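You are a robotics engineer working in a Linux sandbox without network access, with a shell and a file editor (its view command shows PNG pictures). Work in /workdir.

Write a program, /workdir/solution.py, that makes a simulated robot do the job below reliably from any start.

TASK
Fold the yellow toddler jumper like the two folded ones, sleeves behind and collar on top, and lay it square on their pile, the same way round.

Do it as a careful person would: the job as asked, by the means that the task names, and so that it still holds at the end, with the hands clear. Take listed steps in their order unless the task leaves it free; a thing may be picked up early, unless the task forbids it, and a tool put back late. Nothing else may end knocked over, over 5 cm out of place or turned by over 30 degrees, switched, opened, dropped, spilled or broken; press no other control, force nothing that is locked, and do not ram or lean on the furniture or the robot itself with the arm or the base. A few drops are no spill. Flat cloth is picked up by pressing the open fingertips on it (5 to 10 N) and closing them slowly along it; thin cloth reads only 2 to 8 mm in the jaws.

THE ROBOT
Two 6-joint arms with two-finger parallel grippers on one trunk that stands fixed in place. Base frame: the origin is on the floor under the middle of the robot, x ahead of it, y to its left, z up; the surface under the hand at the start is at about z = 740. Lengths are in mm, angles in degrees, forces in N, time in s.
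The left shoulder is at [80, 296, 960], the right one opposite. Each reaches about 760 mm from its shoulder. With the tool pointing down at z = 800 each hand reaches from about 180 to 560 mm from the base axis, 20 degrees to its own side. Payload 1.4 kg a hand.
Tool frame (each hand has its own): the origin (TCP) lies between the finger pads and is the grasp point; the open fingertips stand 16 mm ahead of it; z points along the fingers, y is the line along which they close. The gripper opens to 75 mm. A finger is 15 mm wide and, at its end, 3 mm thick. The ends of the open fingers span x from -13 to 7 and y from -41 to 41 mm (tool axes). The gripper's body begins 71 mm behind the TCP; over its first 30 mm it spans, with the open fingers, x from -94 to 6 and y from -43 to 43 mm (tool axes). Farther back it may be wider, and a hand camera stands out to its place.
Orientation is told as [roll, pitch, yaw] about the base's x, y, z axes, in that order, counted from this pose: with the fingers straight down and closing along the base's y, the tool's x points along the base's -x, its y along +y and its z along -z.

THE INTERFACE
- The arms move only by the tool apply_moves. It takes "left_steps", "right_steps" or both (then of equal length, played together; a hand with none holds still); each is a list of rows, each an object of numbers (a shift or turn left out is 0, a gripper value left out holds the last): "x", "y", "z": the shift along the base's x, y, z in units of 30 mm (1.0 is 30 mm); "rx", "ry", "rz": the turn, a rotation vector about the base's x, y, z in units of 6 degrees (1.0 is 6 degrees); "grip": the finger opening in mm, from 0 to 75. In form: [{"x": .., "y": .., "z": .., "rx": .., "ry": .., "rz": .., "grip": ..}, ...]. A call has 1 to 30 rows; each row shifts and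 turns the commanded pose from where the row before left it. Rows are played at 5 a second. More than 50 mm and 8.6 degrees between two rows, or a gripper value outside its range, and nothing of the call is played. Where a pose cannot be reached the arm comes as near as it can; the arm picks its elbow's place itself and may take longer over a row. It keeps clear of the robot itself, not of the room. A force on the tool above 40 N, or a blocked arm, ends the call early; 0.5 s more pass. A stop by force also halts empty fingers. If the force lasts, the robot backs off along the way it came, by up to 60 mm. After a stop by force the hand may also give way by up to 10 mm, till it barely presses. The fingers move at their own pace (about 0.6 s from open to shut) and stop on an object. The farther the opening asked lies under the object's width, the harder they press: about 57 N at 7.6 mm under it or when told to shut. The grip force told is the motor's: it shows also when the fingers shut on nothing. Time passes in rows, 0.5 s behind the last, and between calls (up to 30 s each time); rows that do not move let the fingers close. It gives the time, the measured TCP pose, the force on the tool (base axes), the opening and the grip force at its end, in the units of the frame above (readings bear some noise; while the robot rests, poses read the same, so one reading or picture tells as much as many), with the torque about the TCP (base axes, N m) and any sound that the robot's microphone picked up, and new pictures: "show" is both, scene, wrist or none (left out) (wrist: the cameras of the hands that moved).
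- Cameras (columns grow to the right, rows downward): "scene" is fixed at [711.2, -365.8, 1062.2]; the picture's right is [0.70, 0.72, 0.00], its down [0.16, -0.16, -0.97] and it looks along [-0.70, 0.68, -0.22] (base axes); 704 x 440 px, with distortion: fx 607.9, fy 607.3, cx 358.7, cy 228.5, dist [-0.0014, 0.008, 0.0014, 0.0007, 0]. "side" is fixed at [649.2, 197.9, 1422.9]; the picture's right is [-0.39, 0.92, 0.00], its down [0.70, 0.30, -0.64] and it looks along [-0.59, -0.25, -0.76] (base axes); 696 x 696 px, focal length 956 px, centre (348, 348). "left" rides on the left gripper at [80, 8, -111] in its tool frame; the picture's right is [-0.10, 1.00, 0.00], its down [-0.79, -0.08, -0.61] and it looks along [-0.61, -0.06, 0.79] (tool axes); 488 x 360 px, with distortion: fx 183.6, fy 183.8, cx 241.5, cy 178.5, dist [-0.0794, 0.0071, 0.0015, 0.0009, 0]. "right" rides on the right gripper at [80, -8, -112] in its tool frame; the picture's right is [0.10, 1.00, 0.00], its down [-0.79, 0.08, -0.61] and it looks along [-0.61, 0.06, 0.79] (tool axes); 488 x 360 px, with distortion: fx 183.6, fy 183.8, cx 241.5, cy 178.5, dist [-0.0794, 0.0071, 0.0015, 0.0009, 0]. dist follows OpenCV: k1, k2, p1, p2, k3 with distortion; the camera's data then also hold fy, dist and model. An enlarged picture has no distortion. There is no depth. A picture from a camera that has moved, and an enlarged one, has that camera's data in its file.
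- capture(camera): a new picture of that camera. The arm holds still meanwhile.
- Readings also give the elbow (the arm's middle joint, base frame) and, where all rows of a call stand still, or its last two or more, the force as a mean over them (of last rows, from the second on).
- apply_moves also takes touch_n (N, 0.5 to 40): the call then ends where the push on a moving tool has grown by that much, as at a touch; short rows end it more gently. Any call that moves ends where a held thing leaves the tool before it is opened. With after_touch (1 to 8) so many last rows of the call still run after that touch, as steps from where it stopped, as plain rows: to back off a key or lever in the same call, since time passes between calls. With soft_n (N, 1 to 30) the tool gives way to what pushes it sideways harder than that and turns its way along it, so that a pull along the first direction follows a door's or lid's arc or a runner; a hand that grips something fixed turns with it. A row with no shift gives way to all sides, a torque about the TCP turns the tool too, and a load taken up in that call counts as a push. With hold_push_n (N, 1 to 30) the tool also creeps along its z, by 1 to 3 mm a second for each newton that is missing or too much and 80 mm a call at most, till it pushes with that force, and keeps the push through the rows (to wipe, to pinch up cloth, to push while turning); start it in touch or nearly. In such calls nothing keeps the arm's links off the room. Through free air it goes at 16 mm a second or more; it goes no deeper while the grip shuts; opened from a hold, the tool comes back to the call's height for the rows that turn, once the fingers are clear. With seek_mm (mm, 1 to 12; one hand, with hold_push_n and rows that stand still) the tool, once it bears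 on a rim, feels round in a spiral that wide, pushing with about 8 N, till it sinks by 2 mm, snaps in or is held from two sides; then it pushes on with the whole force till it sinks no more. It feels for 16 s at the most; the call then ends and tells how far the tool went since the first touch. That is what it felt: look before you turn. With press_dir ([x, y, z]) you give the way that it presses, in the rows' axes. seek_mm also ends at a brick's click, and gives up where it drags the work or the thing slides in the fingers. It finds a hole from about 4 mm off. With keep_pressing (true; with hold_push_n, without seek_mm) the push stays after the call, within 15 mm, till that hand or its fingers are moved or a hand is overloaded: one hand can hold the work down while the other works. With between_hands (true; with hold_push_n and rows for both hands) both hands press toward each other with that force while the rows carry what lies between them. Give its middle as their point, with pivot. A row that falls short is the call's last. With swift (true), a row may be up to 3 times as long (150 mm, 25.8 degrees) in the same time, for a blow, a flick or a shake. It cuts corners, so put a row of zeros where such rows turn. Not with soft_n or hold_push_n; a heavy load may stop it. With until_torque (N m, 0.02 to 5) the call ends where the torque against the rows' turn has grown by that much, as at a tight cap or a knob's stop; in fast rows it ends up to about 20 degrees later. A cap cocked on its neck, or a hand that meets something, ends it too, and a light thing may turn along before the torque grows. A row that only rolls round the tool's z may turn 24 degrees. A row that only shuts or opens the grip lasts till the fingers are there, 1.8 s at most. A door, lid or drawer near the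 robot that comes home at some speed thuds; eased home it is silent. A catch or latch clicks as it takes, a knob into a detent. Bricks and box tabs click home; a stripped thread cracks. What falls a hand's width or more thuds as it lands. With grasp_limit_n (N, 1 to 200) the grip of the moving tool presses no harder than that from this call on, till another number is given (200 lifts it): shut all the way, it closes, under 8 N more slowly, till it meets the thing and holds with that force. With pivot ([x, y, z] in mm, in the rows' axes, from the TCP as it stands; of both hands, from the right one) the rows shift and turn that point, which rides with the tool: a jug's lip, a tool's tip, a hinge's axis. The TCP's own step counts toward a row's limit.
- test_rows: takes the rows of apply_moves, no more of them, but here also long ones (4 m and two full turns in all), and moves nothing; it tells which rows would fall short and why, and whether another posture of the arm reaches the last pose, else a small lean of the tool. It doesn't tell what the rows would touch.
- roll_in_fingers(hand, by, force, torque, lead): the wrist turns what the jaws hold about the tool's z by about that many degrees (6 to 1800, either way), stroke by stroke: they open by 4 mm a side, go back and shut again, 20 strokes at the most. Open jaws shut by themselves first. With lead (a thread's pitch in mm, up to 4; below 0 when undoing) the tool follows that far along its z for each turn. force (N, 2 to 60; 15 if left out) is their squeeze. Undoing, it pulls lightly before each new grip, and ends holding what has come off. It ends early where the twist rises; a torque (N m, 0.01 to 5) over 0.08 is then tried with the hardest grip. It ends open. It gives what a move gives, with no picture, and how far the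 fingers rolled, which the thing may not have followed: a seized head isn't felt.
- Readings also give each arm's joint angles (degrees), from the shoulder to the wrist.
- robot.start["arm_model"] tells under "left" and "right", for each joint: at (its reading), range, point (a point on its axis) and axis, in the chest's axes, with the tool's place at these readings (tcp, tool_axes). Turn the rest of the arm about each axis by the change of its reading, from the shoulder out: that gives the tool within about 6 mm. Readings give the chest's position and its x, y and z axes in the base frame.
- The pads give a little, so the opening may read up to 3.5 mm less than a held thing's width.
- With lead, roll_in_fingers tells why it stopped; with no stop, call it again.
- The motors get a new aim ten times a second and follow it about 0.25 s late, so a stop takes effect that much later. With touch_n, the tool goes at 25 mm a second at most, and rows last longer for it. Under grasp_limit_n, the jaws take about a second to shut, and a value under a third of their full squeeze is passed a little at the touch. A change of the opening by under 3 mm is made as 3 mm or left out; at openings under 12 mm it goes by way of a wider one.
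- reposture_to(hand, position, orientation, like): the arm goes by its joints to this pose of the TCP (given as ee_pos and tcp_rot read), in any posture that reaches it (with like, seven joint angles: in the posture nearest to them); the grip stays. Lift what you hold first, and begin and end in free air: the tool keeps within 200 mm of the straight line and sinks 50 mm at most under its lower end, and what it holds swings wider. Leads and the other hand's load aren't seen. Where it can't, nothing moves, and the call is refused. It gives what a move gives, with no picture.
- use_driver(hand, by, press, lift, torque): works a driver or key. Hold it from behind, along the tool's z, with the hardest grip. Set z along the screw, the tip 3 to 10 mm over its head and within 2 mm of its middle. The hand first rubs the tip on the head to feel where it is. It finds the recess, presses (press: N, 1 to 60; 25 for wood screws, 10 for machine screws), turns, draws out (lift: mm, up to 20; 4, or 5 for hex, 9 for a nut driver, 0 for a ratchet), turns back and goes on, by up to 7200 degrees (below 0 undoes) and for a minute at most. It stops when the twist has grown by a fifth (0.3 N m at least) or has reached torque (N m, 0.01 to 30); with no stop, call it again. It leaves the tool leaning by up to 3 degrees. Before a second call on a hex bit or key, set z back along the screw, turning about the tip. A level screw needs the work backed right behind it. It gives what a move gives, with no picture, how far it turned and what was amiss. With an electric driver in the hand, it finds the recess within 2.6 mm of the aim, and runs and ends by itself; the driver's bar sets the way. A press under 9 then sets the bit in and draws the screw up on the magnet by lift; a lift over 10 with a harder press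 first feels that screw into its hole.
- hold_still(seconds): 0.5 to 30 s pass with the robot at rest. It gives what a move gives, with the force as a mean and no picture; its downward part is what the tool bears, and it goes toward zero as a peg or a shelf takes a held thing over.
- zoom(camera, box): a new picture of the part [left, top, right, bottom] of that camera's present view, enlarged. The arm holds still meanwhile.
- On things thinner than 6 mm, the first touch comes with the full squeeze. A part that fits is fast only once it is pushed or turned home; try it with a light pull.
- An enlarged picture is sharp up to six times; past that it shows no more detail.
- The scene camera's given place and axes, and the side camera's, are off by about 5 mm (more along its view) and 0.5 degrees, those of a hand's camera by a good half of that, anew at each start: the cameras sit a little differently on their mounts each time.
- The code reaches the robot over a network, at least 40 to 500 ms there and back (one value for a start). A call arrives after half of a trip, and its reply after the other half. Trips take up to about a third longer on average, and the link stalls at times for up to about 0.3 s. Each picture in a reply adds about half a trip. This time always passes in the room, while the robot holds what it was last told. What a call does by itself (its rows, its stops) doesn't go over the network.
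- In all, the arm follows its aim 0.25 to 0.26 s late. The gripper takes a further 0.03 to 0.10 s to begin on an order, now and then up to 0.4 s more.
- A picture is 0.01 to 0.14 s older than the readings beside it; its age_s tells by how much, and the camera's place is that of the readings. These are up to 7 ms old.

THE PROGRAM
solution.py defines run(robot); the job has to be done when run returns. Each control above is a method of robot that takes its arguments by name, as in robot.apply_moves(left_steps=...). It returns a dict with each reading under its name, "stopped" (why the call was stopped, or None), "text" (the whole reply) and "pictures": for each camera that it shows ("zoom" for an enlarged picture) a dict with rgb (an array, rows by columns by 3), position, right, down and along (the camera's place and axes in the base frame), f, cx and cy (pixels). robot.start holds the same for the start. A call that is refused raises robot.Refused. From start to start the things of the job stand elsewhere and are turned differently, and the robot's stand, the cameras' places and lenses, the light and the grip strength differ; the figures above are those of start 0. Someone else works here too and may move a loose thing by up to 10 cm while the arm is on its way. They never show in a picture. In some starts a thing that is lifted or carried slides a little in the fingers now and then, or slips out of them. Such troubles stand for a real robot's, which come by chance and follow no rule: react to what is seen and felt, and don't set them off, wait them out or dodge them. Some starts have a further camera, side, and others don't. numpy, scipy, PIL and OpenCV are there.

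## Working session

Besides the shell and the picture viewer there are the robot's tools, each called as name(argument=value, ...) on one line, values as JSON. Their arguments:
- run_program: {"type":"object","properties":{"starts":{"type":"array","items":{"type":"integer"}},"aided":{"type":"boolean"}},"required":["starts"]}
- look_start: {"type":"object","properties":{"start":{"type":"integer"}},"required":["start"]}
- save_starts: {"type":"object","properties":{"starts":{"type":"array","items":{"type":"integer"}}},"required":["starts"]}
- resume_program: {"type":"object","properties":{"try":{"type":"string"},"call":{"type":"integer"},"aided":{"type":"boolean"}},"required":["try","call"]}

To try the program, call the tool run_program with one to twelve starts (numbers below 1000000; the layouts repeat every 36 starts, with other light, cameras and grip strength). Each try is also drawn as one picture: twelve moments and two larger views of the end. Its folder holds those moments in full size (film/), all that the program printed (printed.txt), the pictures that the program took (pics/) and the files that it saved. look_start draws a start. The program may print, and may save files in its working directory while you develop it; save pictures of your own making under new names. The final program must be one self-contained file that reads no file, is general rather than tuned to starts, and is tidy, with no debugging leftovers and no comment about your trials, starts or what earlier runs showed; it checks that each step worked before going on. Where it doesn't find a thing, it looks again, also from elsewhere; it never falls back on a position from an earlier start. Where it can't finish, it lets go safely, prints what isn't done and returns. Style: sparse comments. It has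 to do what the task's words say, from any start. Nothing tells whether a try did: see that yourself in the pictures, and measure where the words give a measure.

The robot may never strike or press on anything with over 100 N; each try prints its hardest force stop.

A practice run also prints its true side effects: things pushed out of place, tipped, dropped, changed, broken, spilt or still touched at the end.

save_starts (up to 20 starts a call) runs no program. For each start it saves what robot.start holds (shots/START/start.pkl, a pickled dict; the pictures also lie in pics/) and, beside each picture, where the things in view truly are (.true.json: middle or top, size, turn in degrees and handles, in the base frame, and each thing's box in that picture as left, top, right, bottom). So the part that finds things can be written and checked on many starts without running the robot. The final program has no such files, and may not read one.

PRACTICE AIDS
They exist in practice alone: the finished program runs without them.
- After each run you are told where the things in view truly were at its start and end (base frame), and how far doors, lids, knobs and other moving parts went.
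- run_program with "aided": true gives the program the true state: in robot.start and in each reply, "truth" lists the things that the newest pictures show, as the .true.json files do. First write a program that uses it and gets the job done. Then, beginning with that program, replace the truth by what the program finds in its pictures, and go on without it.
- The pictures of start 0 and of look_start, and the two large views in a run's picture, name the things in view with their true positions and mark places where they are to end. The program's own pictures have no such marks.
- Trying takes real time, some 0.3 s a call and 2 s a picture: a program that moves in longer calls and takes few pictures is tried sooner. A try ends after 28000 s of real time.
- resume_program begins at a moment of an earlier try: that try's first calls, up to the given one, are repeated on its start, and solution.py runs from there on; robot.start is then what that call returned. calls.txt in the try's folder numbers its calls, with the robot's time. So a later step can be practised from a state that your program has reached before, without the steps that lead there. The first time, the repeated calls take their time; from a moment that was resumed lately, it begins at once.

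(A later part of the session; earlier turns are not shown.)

View /workdir/v/a.png

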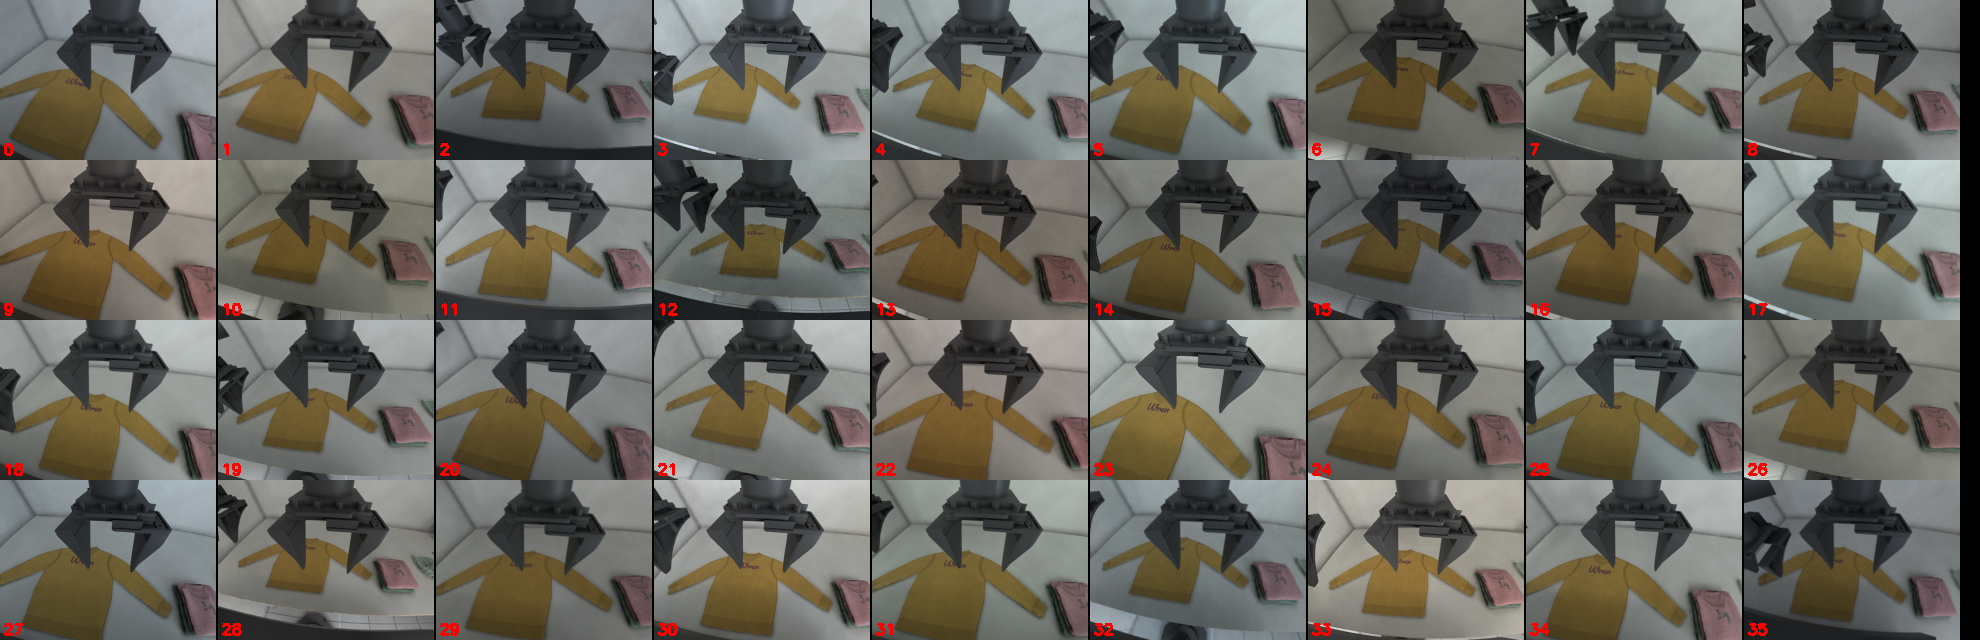

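```bash
cd /workdir; ls; ls dev; cat dev/core_arm.py
```

```text
dev
pics
runs
shots
solution.py
start0
v
cal3.pkl
calib2.py
calib3.py
calib_an.py
core_arm.py
core_rig.py
devproxy.py
dry.py
e1.py
e2.py
e3.py
e4.py
e5.py
e6.py
e7.py
ecommon.py
kin.py
lib0.py
lib1.py
look.py
sheet.py
t1.py
t2.py
t3.py
tops.py
views.pkl
vis.py
import numpy as np
import cv2
from scipy.spatial.transform import Rotation

SIDE = {'left': 1, 'right': -1}
X, Y, Z = np.eye(3)
TIP = np.array([-3.0, 0.0, 16.0])                      # middle of the fingertips, tool frame
STIFFNESS = np.array([80, 80, 80, 10, 10, 10]) * 1e3   # joints, N mm per radian


def vec(*a):
    return np.array(a, float)


def unit(v):
    return v / np.linalg.norm(v)


def expm(v):
    return cv2.Rodrigues(np.asarray(v, float))[0]


def logm(R):
    return Rotation.from_matrix(R).as_rotvec()


def turn(axis, degrees):
    return expm(np.radians(degrees) * unit(np.asarray(axis, float)))


def rpy(roll, pitch, yaw):
    return turn(Z, yaw) @ turn(Y, pitch) @ turn(X, roll) @ np.diag([-1.0, 1.0, -1.0])


class Arm:
    """Kinematics of one arm. A pose is (place of the fingertips, tool axes)."""
    JOINTS = [0, 1, 3, 4, 5, 6]

    def __init__(self, model, chest):
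        pick = lambda key: np.array(model[key], float)[self.JOINTS]
        self.q0, self.limits = np.radians(pick('at')), np.radians(pick('range'))
        self.points = pick('point') + chest
        self.axes = np.array([unit(a) for a in pick('axis')])
        u, _, v = np.linalg.svd(np.array(model['tool_axes']).T)
        self.R0 = u @ v
        self.tip0 = np.array(model['tcp']) + chest + self.R0 @ TIP
        base, shoulder, elbow, bend, swing, roll = self.points
        wrist = roll + self.axes[5] * ((swing - roll) @ self.axes[5])
        self.wrist = self.R0.T @ (wrist - self.tip0)
        self.shoulder = complex(np.hypot(*(shoulder - base)[:2]), (shoulder - base)[2])
        self.links = np.linalg.norm([elbow - shoulder, bend - elbow, wrist - bend], axis=1)
        self.angles0 = self.angles(self.tip0, self.R0)
        self.signs = np.sign(self.angles(*self.forward(self.q0 + 0.01)[:2]) - self.angles0)

    def forward(self, q):
        """Pose at these joint angles, with each joint's place and axis."""
        R, t, points, axes = np.eye(3), np.zeros(3), [], []
        for p, a, dq in zip(self.points, self.axes, q - self.q0):
            points.append(R @ p + t)
            axes.append(R @ a)
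            E = expm(a * dq)
            R, t = R @ E, R @ (p - E @ p) + t
        return R @ self.tip0 + t, R @ self.R0, np.array(points), np.array(axes)

    def angles(self, tip, R):
        d = tip + R @ self.wrist - self.points[0]
        out = unit(vec(d[0], d[1], 0))
        rise = np.arctan2(R[2, 2], R[:, 2] @ out)
        a, b, c = self.links
        span = complex(d @ out, d[2]) - c * np.exp(1j * rise) - self.shoulder
        cos = (abs(span) ** 2 - a * a - b * b) / (2 * a * b)
        if abs(cos) > 1:
            return None
        elbow = np.arccos(cos)
        upper = np.angle(span) + np.arctan2(b * np.sin(elbow), a + b * cos)
        normal = np.cos(rise) * Z - np.sin(rise) * out
        return vec(np.arctan2(d[1], d[0]), upper, elbow, upper - elbow - rise,
                   np.arcsin(R[:, 2] @ vec(-out[1], out[0], 0)), np.arctan2(R[:, 1] @ normal, -R[:, 0] @ normal))

    def inverse(self, tip, R, margin=0.0):
        """Joint angles for a pose, or None if it lies out of reach."""
        angles = self.angles(tip, R)
        if angles is None:
            return None
        q = self.q0 + self.signs * (angles - self.angles0)
        inside = (q > self.limits[:, 0] + margin) & (q < self.limits[:, 1] - margin)
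        return q if inside.all() else None

    def reaches(self, tip, R):
        out = unit((tip - self.points[0]) * (1, 1, 0))
        return all(self.inverse(tip + k * out, R, 0.05) is not None for k in (0, 8))

    def leaned(self, tip, R, axis=None):
        """The tool axes nearest to R, leaning away from the arm's base, that reach the tip."""
        if axis is None:
            axis = np.cross((tip - self.points[0]) * (1, 1, 0), Z)
        for degrees in range(80):
            lean = turn(axis, degrees) @ R
            if self.reaches(tip, lean):
                return lean
        raise Failed('a place is out of reach')

    def pressing(self, tip, R, force):
        """The pose to ask for so that the soft joints press with this force at the pose given."""
        q = self.inverse(tip, R)
        _, _, points, axes = self.forward(q)
        return self.forward(q + np.cross(axes, tip - points) @ force / STIFFNESS)[:2]


class Failed(Exception):
    pass
```

```bash
cd /workdir/dev; cat core_rig.py; cat devproxy.py; cat ecommon.py
```

```text
class Stopped(Failed):
    pass


def between(a, b, k):
    return a[0] + k * (b[0] - a[0]), expm(k * logm(b[1] @ a[1].T)) @ a[1]


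def apart(a, b, step, degrees):
    return max(np.linalg.norm(b[0] - a[0]) / step, np.degrees(np.linalg.norm(logm(b[1] @ a[1].T))) / degrees)


def tcp(pose):
    return pose[0] - pose[1] @ TIP, pose[1]


class Rig:
    """Turns fingertip paths into rows and keeps track of what has been commanded."""

    def __init__(self, robot):
        self.robot, self.state = robot, robot.start
        chest = np.array(robot.start['chest position'], float)
        self.arms = {h: Arm(robot.start['arm_model'][h], chest) for h in SIDE}
        self.resync()

    def pose(self, hand):
        R = rpy(*self.state[hand + '_tcp_rot'])
        return np.array(self.state[hand + '_ee_pos'], float) + R @ TIP, R

    def resync(self):
        self.aim = {h: self.pose(h) for h in SIDE}
        self.goal = dict(self.aim)

    def play(self, frames, show=None):
        """Plays frames of ({hand: pose}, opening or None), a row each unless that is too long."""
        rows = {h: [] for h in frames[0][0]}
        for poses, grip in frames:
            count = int(max(apart(tcp(self.aim[h]), tcp(poses[h]), 48, 8.4) for h in rows)) + 1
            for h in rows:
                (p, R), (p1, R1) = tcp(self.aim[h]), tcp(poses[h])
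                step = np.r_[(p1 - p) / 30, np.degrees(logm(R1 @ R.T)) / 6] / count
                row = dict(zip(('x', 'y', 'z', 'rx', 'ry', 'rz'), map(float, step)))
                rows[h] += [row if grip is None else dict(row, grip=float(grip))] * count
                self.aim[h] = poses[h]
        total = len(next(iter(rows.values())))
        for i in range(0, total, 30):
            options = {h + '_steps': r[i:i + 30] for h, r in rows.items()}
            if show and i + 30 >= total:
                options['show'] = show
            self.state = self.robot.apply_moves(**options)
            if self.state['stopped'] or 'out of reach' in self.state['text']:
                self.resync()
                raise Stopped(self.state['stopped'] or 'out of reach')

    def move(self, step=40, grip=None, show=None, lean=None, **ways):
        """Leads each hand named through its poses, in step with the other."""
        ways = {h: w if isinstance(w, list) else [w] for h, w in ways.items()}
        frames, last = [], dict(self.goal)
        for poses in zip(*ways.values()):
            poses = dict(zip(ways, poses))
            count = int(max(apart(last[h], poses[h], step, 7.5) for h in ways)) + 1
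            for i in range(1, count + 1):
                frame = {h: between(last[h], poses[h], i / count) for h in ways}
                frames.append(({h: (p, self.arms[h].leaned(p, R, lean)) for h, (p, R) in frame.items()}, grip))
            last.update(poses)
        self.play(frames, show)
        self.goal = last

    def pinch(self, spots, opening=36, force=6):
        """Presses the open fingertips on the cloth at {hand: pose} and closes them slowly."""
        def frame(lift, share, sway=0):
            poses = {}
            for h, (p, R) in spots.items():
                lowest = min((R @ vec(x, 0, 0))[2] for x in (-6, 8))
                poses[h] = self.arms[h].pressing(p + (lift - lowest) * Z + sway * R[:, 1], R, -share * force * Z)
            return poses
        self.move(grip=opening, **{h: (p + 30 * Z, R) for h, (p, R) in spots.items()})
        self.play([(frame(*a), opening) for a in ((15, 0), (8, 0), (3, 0), (0, 0.25), (0, 0.6), (0, 1))])
        self.play([(frame(0, 1, 0.4 * (-1) ** i), w) for i, w in enumerate([*np.linspace(opening, 0, 9)[1:], 0, 0])])
        self.play([(frame(*a), 0) for a in ((0, 0.5), (0, 0), (8, 0), (18, 0))])
        self.goal.update({h: self.aim[h] for h in spots})


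import pickle, time
class Proxy:
    """Development only: records every call."""
    def __init__(s, robot):
        s.r, s.start, s.log, s.Refused, s.tag = robot, robot.start, [], getattr(robot, 'Refused', Exception), ''
        s.f = open('log.txt', 'w'); s.t0 = time.time(); s.rig = None
    def say(s, *a):
        print(*a, file=s.f, flush=True)
    def __getattr__(s, name):
        def call(**kw):
            res = getattr(s.r, name)(**kw)
            aim = {h: (p.copy(), R.copy()) for h, (p, R) in s.rig.aim.items()} if s.rig else None
            s.log.append((s.tag, dict(res), aim))
            s.say('#%d' % len(s.log), s.tag, name, 't=%s' % res.get('clock'), 'real %.0f' % (time.time() - s.t0), res.get('stopped') or '')
            if name == 'apply_moves':
                for h in SIDE:
                    if h + '_steps' in kw:
                        R = rpy(*res[h + '_tcp_rot']); p = np.array(res[h + '_ee_pos']) + R @ TIP
                        s.say('   ', h[0], len(kw[h + '_steps']), 'tip', p.round(1), res[h + '_tcp_rot'], 'err', (p - aim[h][0]).round(1) if aim else '', 'F', res[h + '_ft_force'], 'w', res[h + '_grip_width'], res[h + '_grasp_force'])
                for l in res['text'].split('\n'):
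                    if not l.startswith(('clock', 'left_', 'right_', 'chest', 'left joints', 'right joints', 'stopped')): s.say('    |', l[:300])
            return res
        return call
    def save(s):
        pickle.dump((s.start, s.log), open('log.pkl', 'wb'))

def variant(robot):
    xs = [383.6, 332.1, -13.4, 759.8, 563.0, 6.4, 267.7, 16.2, 169.9, 775.3, 158.9, 506.2]
    return int(np.argmin([abs(robot.start['pictures']['scene']['position'][0] - x) for x in xs]))

TABLE = 740.0
OTHER = dict(left='right', right='left')
def park(h): return vec(330, SIDE[h] * 330, 915), rpy(0, 0, 0)
def both(x, y, z, pitch, yaw=0, yc=0):
    return {h: (vec(x, yc + g * y, z), rpy(0, pitch, -g * yaw)) for h, g in SIDE.items()}
def ways(*l): return {h: [d[h] for d in l] for h in l[0]}
def shot(b, tag):
    b.robot.tag = tag
    for cam in ('scene', 'side'): b.robot.capture(camera=cam)
    b.robot.tag = ''
def survey(b, tag, x=380, yc=0):
    b.robot.tag = tag
    b.move(**both(x - 40, 130, 945, 0, 0, yc), grip=0, step=45, show='wrist')
    b.move(**both(x + 90, 130, 945, 0, 0, yc), step=45, show='wrist')
    shot(b, tag)
def let_go(b, hands, w, away):
    b.play([({h: b.aim[h] for h in hands}, w)] * 2)
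    b.move(**{h: (b.goal[h][0] + away * (1, SIDE[h], 1), b.goal[h][1]) for h in hands})


def yellow(rgb):
    a = cv2.GaussianBlur(rgb.astype(np.float32), (0, 0), 1)
    return (0.6 * a[..., 0] + 0.4 * a[..., 1] - a[..., 2]) / (0.6 * a[..., 0] + 0.4 * a[..., 1] + a[..., 2] + 8)
def pixels(pic, P):
    d = P - pic['position']; z = d @ pic['along']
    x, y = d @ pic['right'] / z, d @ pic['down'] / z; k = pic['dist']; r2 = x * x + y * y; g = 1 + k[0] * r2 + k[1] * r2 ** 2
    return pic['f'] * x * g + pic['cx'], pic['f'] * y * g + pic['cy']
def yellow_at(pic, P):
    u, v = pixels(pic, P)
    return cv2.remap(yellow(pic['rgb']), u[None].astype(np.float32), v[None].astype(np.float32), cv2.INTER_LINEAR)[0] > 0.28
def topz(b):
    return [t['top_z'] for t in b.state.get('truth') or [] if 'top_z' in t]
```

```bash
cd /workdir/dev; cat e6.py; echo ------------; cat e7.py
```

```text
TABLE = 740.0
OTHER = dict(left='right', right='left')
def park(h): return vec(330, SIDE[h] * 330, 915), rpy(0, 0, 0)
def both(x, y, z, pitch, yaw=0, yc=0):
    return {h: (vec(x, yc + g * y, z), rpy(0, pitch, -g * yaw)) for h, g in SIDE.items()}
def ways(*l): return {h: [d[h] for d in l] for h in l[0]}
def shot(b, tag):
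    b.robot.tag = tag
    for cam in ('scene', 'side'): b.robot.capture(camera=cam)
    b.robot.tag = ''
def survey(b, tag, x=380, yc=0):
    b.robot.tag = tag
    b.move(**both(x - 40, 130, 945, 0, 0, yc), grip=0, step=45, show='wrist')
    b.move(**both(x + 90, 130, 945, 0, 0, yc), step=45, show='wrist')
    shot(b, tag)
def let_go(b, hands, w, away):
    b.play([({h: b.aim[h] for h in hands}, w)] * 2)
    b.move(**{h: (b.goal[h][0] + away * (1, SIDE[h], 1), b.goal[h][1]) for h in hands})

def sleeve(b, h, J, kind):
    g = SIDE[h]
    P = lambda s, y, z: vec(*J(s, g * y), TABLE + z)
    s0, y0, yaw = (178, 255, 0) if kind == 'elbow' else (252, 348, -53)
    R = rpy(0, 0, g * yaw)
    b.robot.tag = 'sleeve'
    b.move(**{h: (P(s0, y0, 120), R), OTHER[h]: park(OTHER[h])}, grip=50, step=45)
    b.pinch({h: (P(s0, y0, 3), R)}, 50 if yaw else 36)
    r = y0 - 92
    arc = lambda a, k: P(s0, 92 + r * k * np.cos(np.radians(a)), 8 + r * k * np.sin(np.radians(a)))
    way = [(arc(a, k), yaw) for a, k in ((25, .96), (55, .92), (90, .9))]
    if kind != 'short':
        way += [(arc(a, k), yaw) for a, k in ((125, .94), (155, .98), (174, 1))]
    if kind == 'classic':
        way += [(P(200, -90, 110), yaw), (P(160, -10, 185), yaw / 2), (P(250, 10, 95), 0), (P(325, 25, 14), 0)]
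    if kind == 'short':
        way += [(P(170, -5, 200), yaw / 2), (P(250, 10, 95), 0), (P(325, 25, 14), 0)]
    if kind == 'zigzag':
        way += [(P(215, -70, 100), yaw), (P(252, 28, 18), yaw)]
    poses = [(p, rpy(0, 0, g * w)) for p, w in way]
    if kind in ('classic', 'zigzag'):
        b.move(**{h: poses[:6]}, step=30); poses = poses[6:]
        shot(b, 'mirror')
    b.move(**{h: poses}, step=30)
    let_go(b, [h], 40, vec(0, 0, 90))
    shot(b, 'sleeve')

def corner(b, h, J):
    g = SIDE[h]
    P = lambda s, y, z: vec(*J(s, g * y), TABLE + z)
    R = rpy(0, 0, 0)
    b.robot.tag = 'corner'
    b.move(**{h: (P(345, 126, 100), R), OTHER[h]: park(OTHER[h])}, grip=36, step=45)
    b.pinch({h: (P(345, 126, 3), R)})
    b.move(**{h: [(P(345, y, z), R) for y, z in ((90, 45), (60, 35), (42, 14))]}, step=15)
    let_go(b, [h], 25, vec(0, -10, 90))

def half(b, J):
    x0 = J(355, 0)[0]; x1 = J(28, 0)[0]; y = 62
    b.robot.tag = 'half'
    b.move(**both(x0 + 40, 110, 860, -25, yaw=70), grip=40, step=45)
    b.pinch(both(x0, y, TABLE + 5, -33, 88), 40)
    r = (x1 - x0) / 2
    way = [both(x0 + r - r * k * np.cos(np.radians(a)), y, TABLE + 10 + 20 * a / 180 + r * k * np.sin(np.radians(a)), -33 - 7 * a / 180, yaw=88 - 20 * a / 180)
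           for a, k in ((25, .95), (55, .88), (90, .88), (125, .92), (155, .97), (180, 1))]
    b.move(**ways(*way), step=25)
    let_go(b, SIDE, 30, vec(5, 25, 70))

def carry(b, edge, yc, pile, az=20, tilt=55, depth=50):
    A = b.arms['right']
    def at(x, y, z, t, w):
        R = turn(Z, az) @ turn(Y, -t) @ rpy(0, 0, -90)
        return vec(x, y, z) + w / 2 * R[:, 1] * np.sign(R[2, 1]), R
    b.robot.tag = 'carry'
    b.move(left=park('left'), right=at(edge - 40, yc, 850, tilt - 15, 75), grip=75, step=45)
    b.move(right=at(edge - 25, yc, 760, tilt, 75), show='wrist')
    F = vec(0, 0, -3)
    x = edge + depth - 25
    b.play([(dict(right=A.pressing(*at(edge - 22, yc, z, tilt, 75), F * k)), 75) for z, k in ((752, 0), (746, 0), (742, .5), (742, 1))] +
           [(dict(right=A.pressing(*at(u, yc, 742, tilt, 75), F)), 75) for u in np.linspace(edge - 22, x, 7)[1:]], show='wrist')
    shot(b, 'in')
    b.play([(dict(right=A.pressing(*at(x, yc, 742 + 4 * k, tilt, 75 * (1 - k)), F * (1 - k))), 75 * (1 - k)) for k in np.linspace(0, 1, 8)[1:]], show='wrist')
    b.goal['right'] = b.aim['right']
    shot(b, 'clamp')
    b.move(right=[at(x + 20, yc, 830, tilt, 0), at(x + 20, yc - 30, 960, tilt - 10, 0)], step=25, show='wrist')
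    shot(b, 'lift')
    xe = pile[0] - 92 + depth - 25
    b.move(right=[at(xe + 120, (yc + pile[1]) / 2, 970, tilt - 10, 0), at(xe + 110, pile[1], 960, tilt - 10, 0)], step=30, show='wrist')
    shot(b, 'above')
    b.move(right=[at(xe + 70, pile[1], 880, tilt - 5, 0), at(xe, pile[1], 800, tilt, 0)], step=15, show='wrist')
    shot(b, 'lay')
    b.play([(dict(right=at(xe, pile[1], 798, tilt, w)), w) for w in (20, 40, 55)])
    b.goal['right'] = b.aim['right']
    b.move(right=at(xe - 45, pile[1], 798, tilt, 55), step=10)
    b.robot.tag = 'end'
    b.move(right=at(xe - 50, pile[1], 890, tilt - 20, 55))
    b.move(right=(vec(pile[0] + 30, pile[1], 935), rpy(0, 0, -30)), grip=0, show='wrist')
    shot(b, 'end')

def flip(b, hf, tw, pitch=-40):
    xg = 588 + (92 - hf) * 0.38 - 12
    b.robot.tag = 'flip'
    b.move(**both(xg, hf, 800, -40, 65), grip=36, step=45)
    b.pinch(both(xg, hf, TABLE + 3, -40, 65))
    at = lambda x, z, yaw, pt: both(x, hf, z, pt, yaw)
    b.move(**ways(at(560, 830, 65 + tw * .4, -40), at(530, 950, 65 + tw, pitch), at(540, 1050, 65 + tw, pitch), at(600, 1150, 65 + tw, pitch)), step=35, lean=-Y, show='wrist')
    shot(b, 'hang')
    b.move(**ways(at(610, 1120, 65 + tw, pitch), at(590, 1090, 65 + tw, pitch), at(520, 1045, 65 + tw, pitch), at(420, 930, 65 + tw, pitch), at(330, 830, 75 + tw / 2, -33), at(260, 772, 88, -25), at(245, 752, 88, -25)), step=25, lean=-Y)
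    shot(b, 'laid')
    let_go(b, SIDE, 30, vec(-9, 0, 60))
    survey(b, 'flipped', 420)

def run(robot):
    robot = Proxy(robot)
    b = robot.rig = Rig(robot)
    v = variant(robot)
    J = lambda s, y: vec(601 - s, y)
    try:
        if v < 7:
            kind, first = [('classic', 0), ('zigzag', 0), ('short', 0), ('elbow', 0), ('classic', 1), ('zigzag', 1), ('elbow', 1)][v]
            print('variant', v, kind, first)
            if first:
                for h in SIDE: corner(b, h, J)
            for h in SIDE: sleeve(b, h, J, kind)
            survey(b, 'sleeves')
            if not first:
                for h in SIDE: corner(b, h, J)
                survey(b, 'corners')
            half(b, J)
            survey(b, 'halved', 420)
            carry(b, 405, 0, (352, -504))
        else:
            a = [(125, 10), (125, 25), (125, 40), (95, 35), (145, 35)][v - 7]
            print('variant', v, a)
            flip(b, *a)
    except Failed as e:
        import traceback; print(len(robot.log), robot.tag, e, traceback.extract_tb(e.__traceback__)[1].lineno)
    finally:
        robot.save()
------------

def sleeve(b, h, J, s0, y0, s1, y1):
    g = SIDE[h]
    P = lambda s, y, z: vec(*J(s, g * y), TABLE + z)
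    R = rpy(0, 0, 0)
    b.robot.tag = 'sleeve'
    b.move(**{h: (P(s0, y0, 100), R), OTHER[h]: park(OTHER[h])}, grip=36, step=45)
    b.pinch({h: (P(s0, y0, 3), R)})
    r = (y0 - y1) / 2
    def arc(a, k):
        u = (1 - k * np.cos(np.radians(a))) / 2
        return P(s0 + (s1 - s0) * u, y0 - 2 * r * u, 8 + r * k * np.sin(np.radians(a)))
    b.move(**{h: [(arc(a, k), R) for a, k in ((25, .96), (55, .92), (90, .9), (125, .94), (155, .98), (174, 1))]}, step=30)
    let_go(b, [h], 40, vec(0, 0, 90))

def half(b, J):
    x0 = J(348, 0)[0]; x1 = J(32, 0)[0]; y = 60
    b.robot.tag = 'half'
    b.move(**both(x0 + 40, 110, 860, -25, yaw=70), grip=36, step=45)
    for k in range(3):
        b.pinch(both(x0, y, TABLE + 3, -33, 88), 36, 7 + k)
        w = [b.state[h + '_grip_width'] for h in SIDE]
        if min(w) > 1: break
        print('missed', w)
        b.play([(dict(b.aim), 36)] * 2)
    r = (x1 - x0) / 2
    way = [both(x0 + r - r * k * np.cos(np.radians(a)), y, TABLE + 10 + 20 * a / 180 + r * k * np.sin(np.radians(a)), -33 - 7 * a / 180, yaw=88 - 20 * a / 180)
           for a, k in ((25, .95), (55, .88), (90, .88), (125, .92), (155, .97), (180, 1))]
    b.move(**ways(*way), step=25)
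    let_go(b, SIDE, 30, vec(5, 25, 70))

def carry(b, edge, yc, pile, tilt, depth, mode, ctilt):
    A = b.arms['right']
    az = 20 if tilt > 40 else 25
    fwd = turn(Z, az) @ X
    def at(x, y, z, t, w):
        R = turn(Z, az) @ turn(Y, -t) @ rpy(0, 0, -90)
        if mode == 'ridge': R = turn(Y, -t) @ rpy(0, 0, 0); w = 0
        return vec(x, y, z) + w / 2 * R[:, 1] * np.sign(R[0, 1]), R
    b.robot.tag = 'carry'
    x = edge + depth
    if mode == 'ridge':
        b.move(left=park('left'), right=at(x, yc, 860, tilt, 75), grip=75, step=45)
        b.move(right=at(x, yc, 810, tilt, 75))
        b.pinch(dict(right=at(x, yc, 755, tilt, 75)), 75, 9)
    elif mode == 'press':
        b.move(left=park('left'), right=at(x, yc, 860, tilt, 75), grip=75, step=45)
        b.move(right=at(x, yc, 800, tilt, 75))
        F = vec(0, 0, -6)
        b.play([(dict(right=A.pressing(*at(x, yc, z, tilt, 75), F * k)), 75) for z, k in ((785, 0), (770, 0), (758, 0), (750, 0), (744, .3), (742, .6), (742, 1))], show='wrist')
        shot(b, 'in')
        b.play([(dict(right=A.pressing(*at(x + 15 * k, yc, 742 + 3 * k, tilt, 75 * (1 - k)), F * (1 - .6 * k))), 75 * (1 - k)) for k in np.linspace(0, 1, 12)[1:]], show='wrist')
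        x += 15
    else:
        x0 = edge - 20
        b.move(left=park('left'), right=at(x0 - 15, yc, 850, tilt - 15, 75), grip=75, step=45)
        b.move(right=at(x0, yc, 765, tilt, 75), show='wrist')
        b.play([(dict(right=A.pressing(*at(x0, yc, z, tilt, 75), vec(0, 0, -f))), 75) for z, f in ((754, 0), (746, 0), (741, 1), (740, 3), (740, 4))])
        p, R = b.pose('right'); z0 = (p - 37.5 * R[:, 1] * np.sign(R[2, 1]))[2]
        print('contact', round(z0, 1), b.state['right_ft_force'])
        b.play([(dict(right=at(x0, yc, z0 + 4, tilt, 75)), 75), (dict(right=at(x0 + 1, yc, z0 + 4, tilt, 75)), 75)])
        zs = z0 + 2
        if mode == 'slide':
            b.play([(dict(right=at(u, yc, zs, tilt, 75)), 75) for u in np.arange(x0 + 6, x + 1, 6)], show='wrist')
            shot(b, 'in')
            b.play([(dict(right=at(x, yc, zs + 4 * k, tilt, 75 * (1 - k))), 75 * (1 - k)) for k in np.linspace(0, 1, 10)[1:]], show='wrist')
        else:
            b.play([(dict(right=at(u, yc, zs, tilt, 75)), 75) for u in np.arange(x0 + 6, edge + 1, 6)], show='wrist')
            shot(b, 'in')
            b.play([(dict(right=at(edge + depth * k, yc, zs + 2 * k, tilt, 75 * (1 - k))), 75 * (1 - k)) for k in np.linspace(0, 1, 12)[1:]], show='wrist')
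    b.goal['right'] = at(x, yc, 750, tilt, 0)
    shot(b, 'clamp')
    print('clamp', b.state['right_grip_width'], b.state['right_grasp_force'])
    b.move(right=[at(x + 10, yc, 790, tilt, 0), at(x + 70, yc, 880, (tilt + ctilt) / 2, 0), at(x + 70, yc - 30, 990, ctilt, 0)], step=25, show='wrist')
    shot(b, 'lift')
    xe = pile[0] - 92 + 22
    b.move(right=[at(xe + 160, (yc + pile[1]) / 2, 1000, ctilt, 0), at(xe + 150, pile[1], 1000, ctilt, 0)], step=30, show='wrist')
    shot(b, 'above')
    et = max(tilt, 35) if mode != 'ridge' else tilt
    b.move(right=[at(xe + 110, pile[1], 930, ctilt, 0), at(xe + 50, pile[1], 860, (ctilt + et) / 2, 0), at(xe, pile[1], 803, et, 0)], step=15, show='wrist')
    shot(b, 'lay')
    b.play([(dict(right=at(xe - w / 5, pile[1], 800, et, w)), w) for w in (20, 40, 60)])
    b.goal['right'] = b.aim['right']
    if mode != 'ridge': b.move(right=at(xe - 45, pile[1], 800, et, 60), step=10)
    b.robot.tag = 'out'
    b.move(right=at(xe - 45, pile[1], 890, 20, 60))
    b.robot.tag = 'end'
    b.move(right=(vec(pile[0] + 10, pile[1], 935), rpy(0, 0, 0)), grip=0, show='wrist')
    b.move(right=(vec(pile[0] + 100, pile[1] + 30, 945), rpy(0, 0, 0)), grip=0, show='wrist')
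    print('top', topz(b))
    shot(b, 'end')

def run(robot):
    robot = Proxy(robot)
    b = robot.rig = Rig(robot)
    v = variant(robot)
    J = lambda s, y: vec(601 - s, y)
    try:
        fold = [(178, 255, 145, -55), (178, 255, 160, -45), (165, 240, 135, -40)][v % 3]
        take = [(55, 15, 'slide', 40), (55, 35, 'slide', 40), (45, 25, 'slide', 20), (65, 35, 'slide', 55), (55, 30, 'scoop', 40), (45, 30, 'scoop', 45),
                (35, 25, 'scoop', 20), (30, -3, 'press', 20), (15, -6, 'press', 15), (0, -10, 'press', 0), (0, 25, 'ridge', 0), (25, 20, 'ridge', 25)][v]
        print('variant', v, fold, take)
        for h in SIDE: sleeve(b, h, J, *fold)
        survey(b, 'sleeves'); print('top', topz(b))
        half(b, J)
        robot.tag = 'halved'
        b.move(**both(470, 130, 945, 0), grip=0, step=45, show='wrist'); print('top', topz(b))
        xs = np.arange(370, 480.)
        hit = sum(yellow_at(b.state['pictures'][h], np.c_[xs, 0 * xs, 0 * xs + 765]).astype(int) for h in SIDE) > 0
        edge = xs[hit.argmax()] if hit.any() else 420
        print('edge', edge)
        carry(b, edge, 0, (352, -504), *take)
    except Failed as e:
        import traceback; print(len(robot.log), robot.tag, str(e)[:90], traceback.extract_tb(e.__traceback__)[1].lineno)
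    finally:
        robot.save()
```

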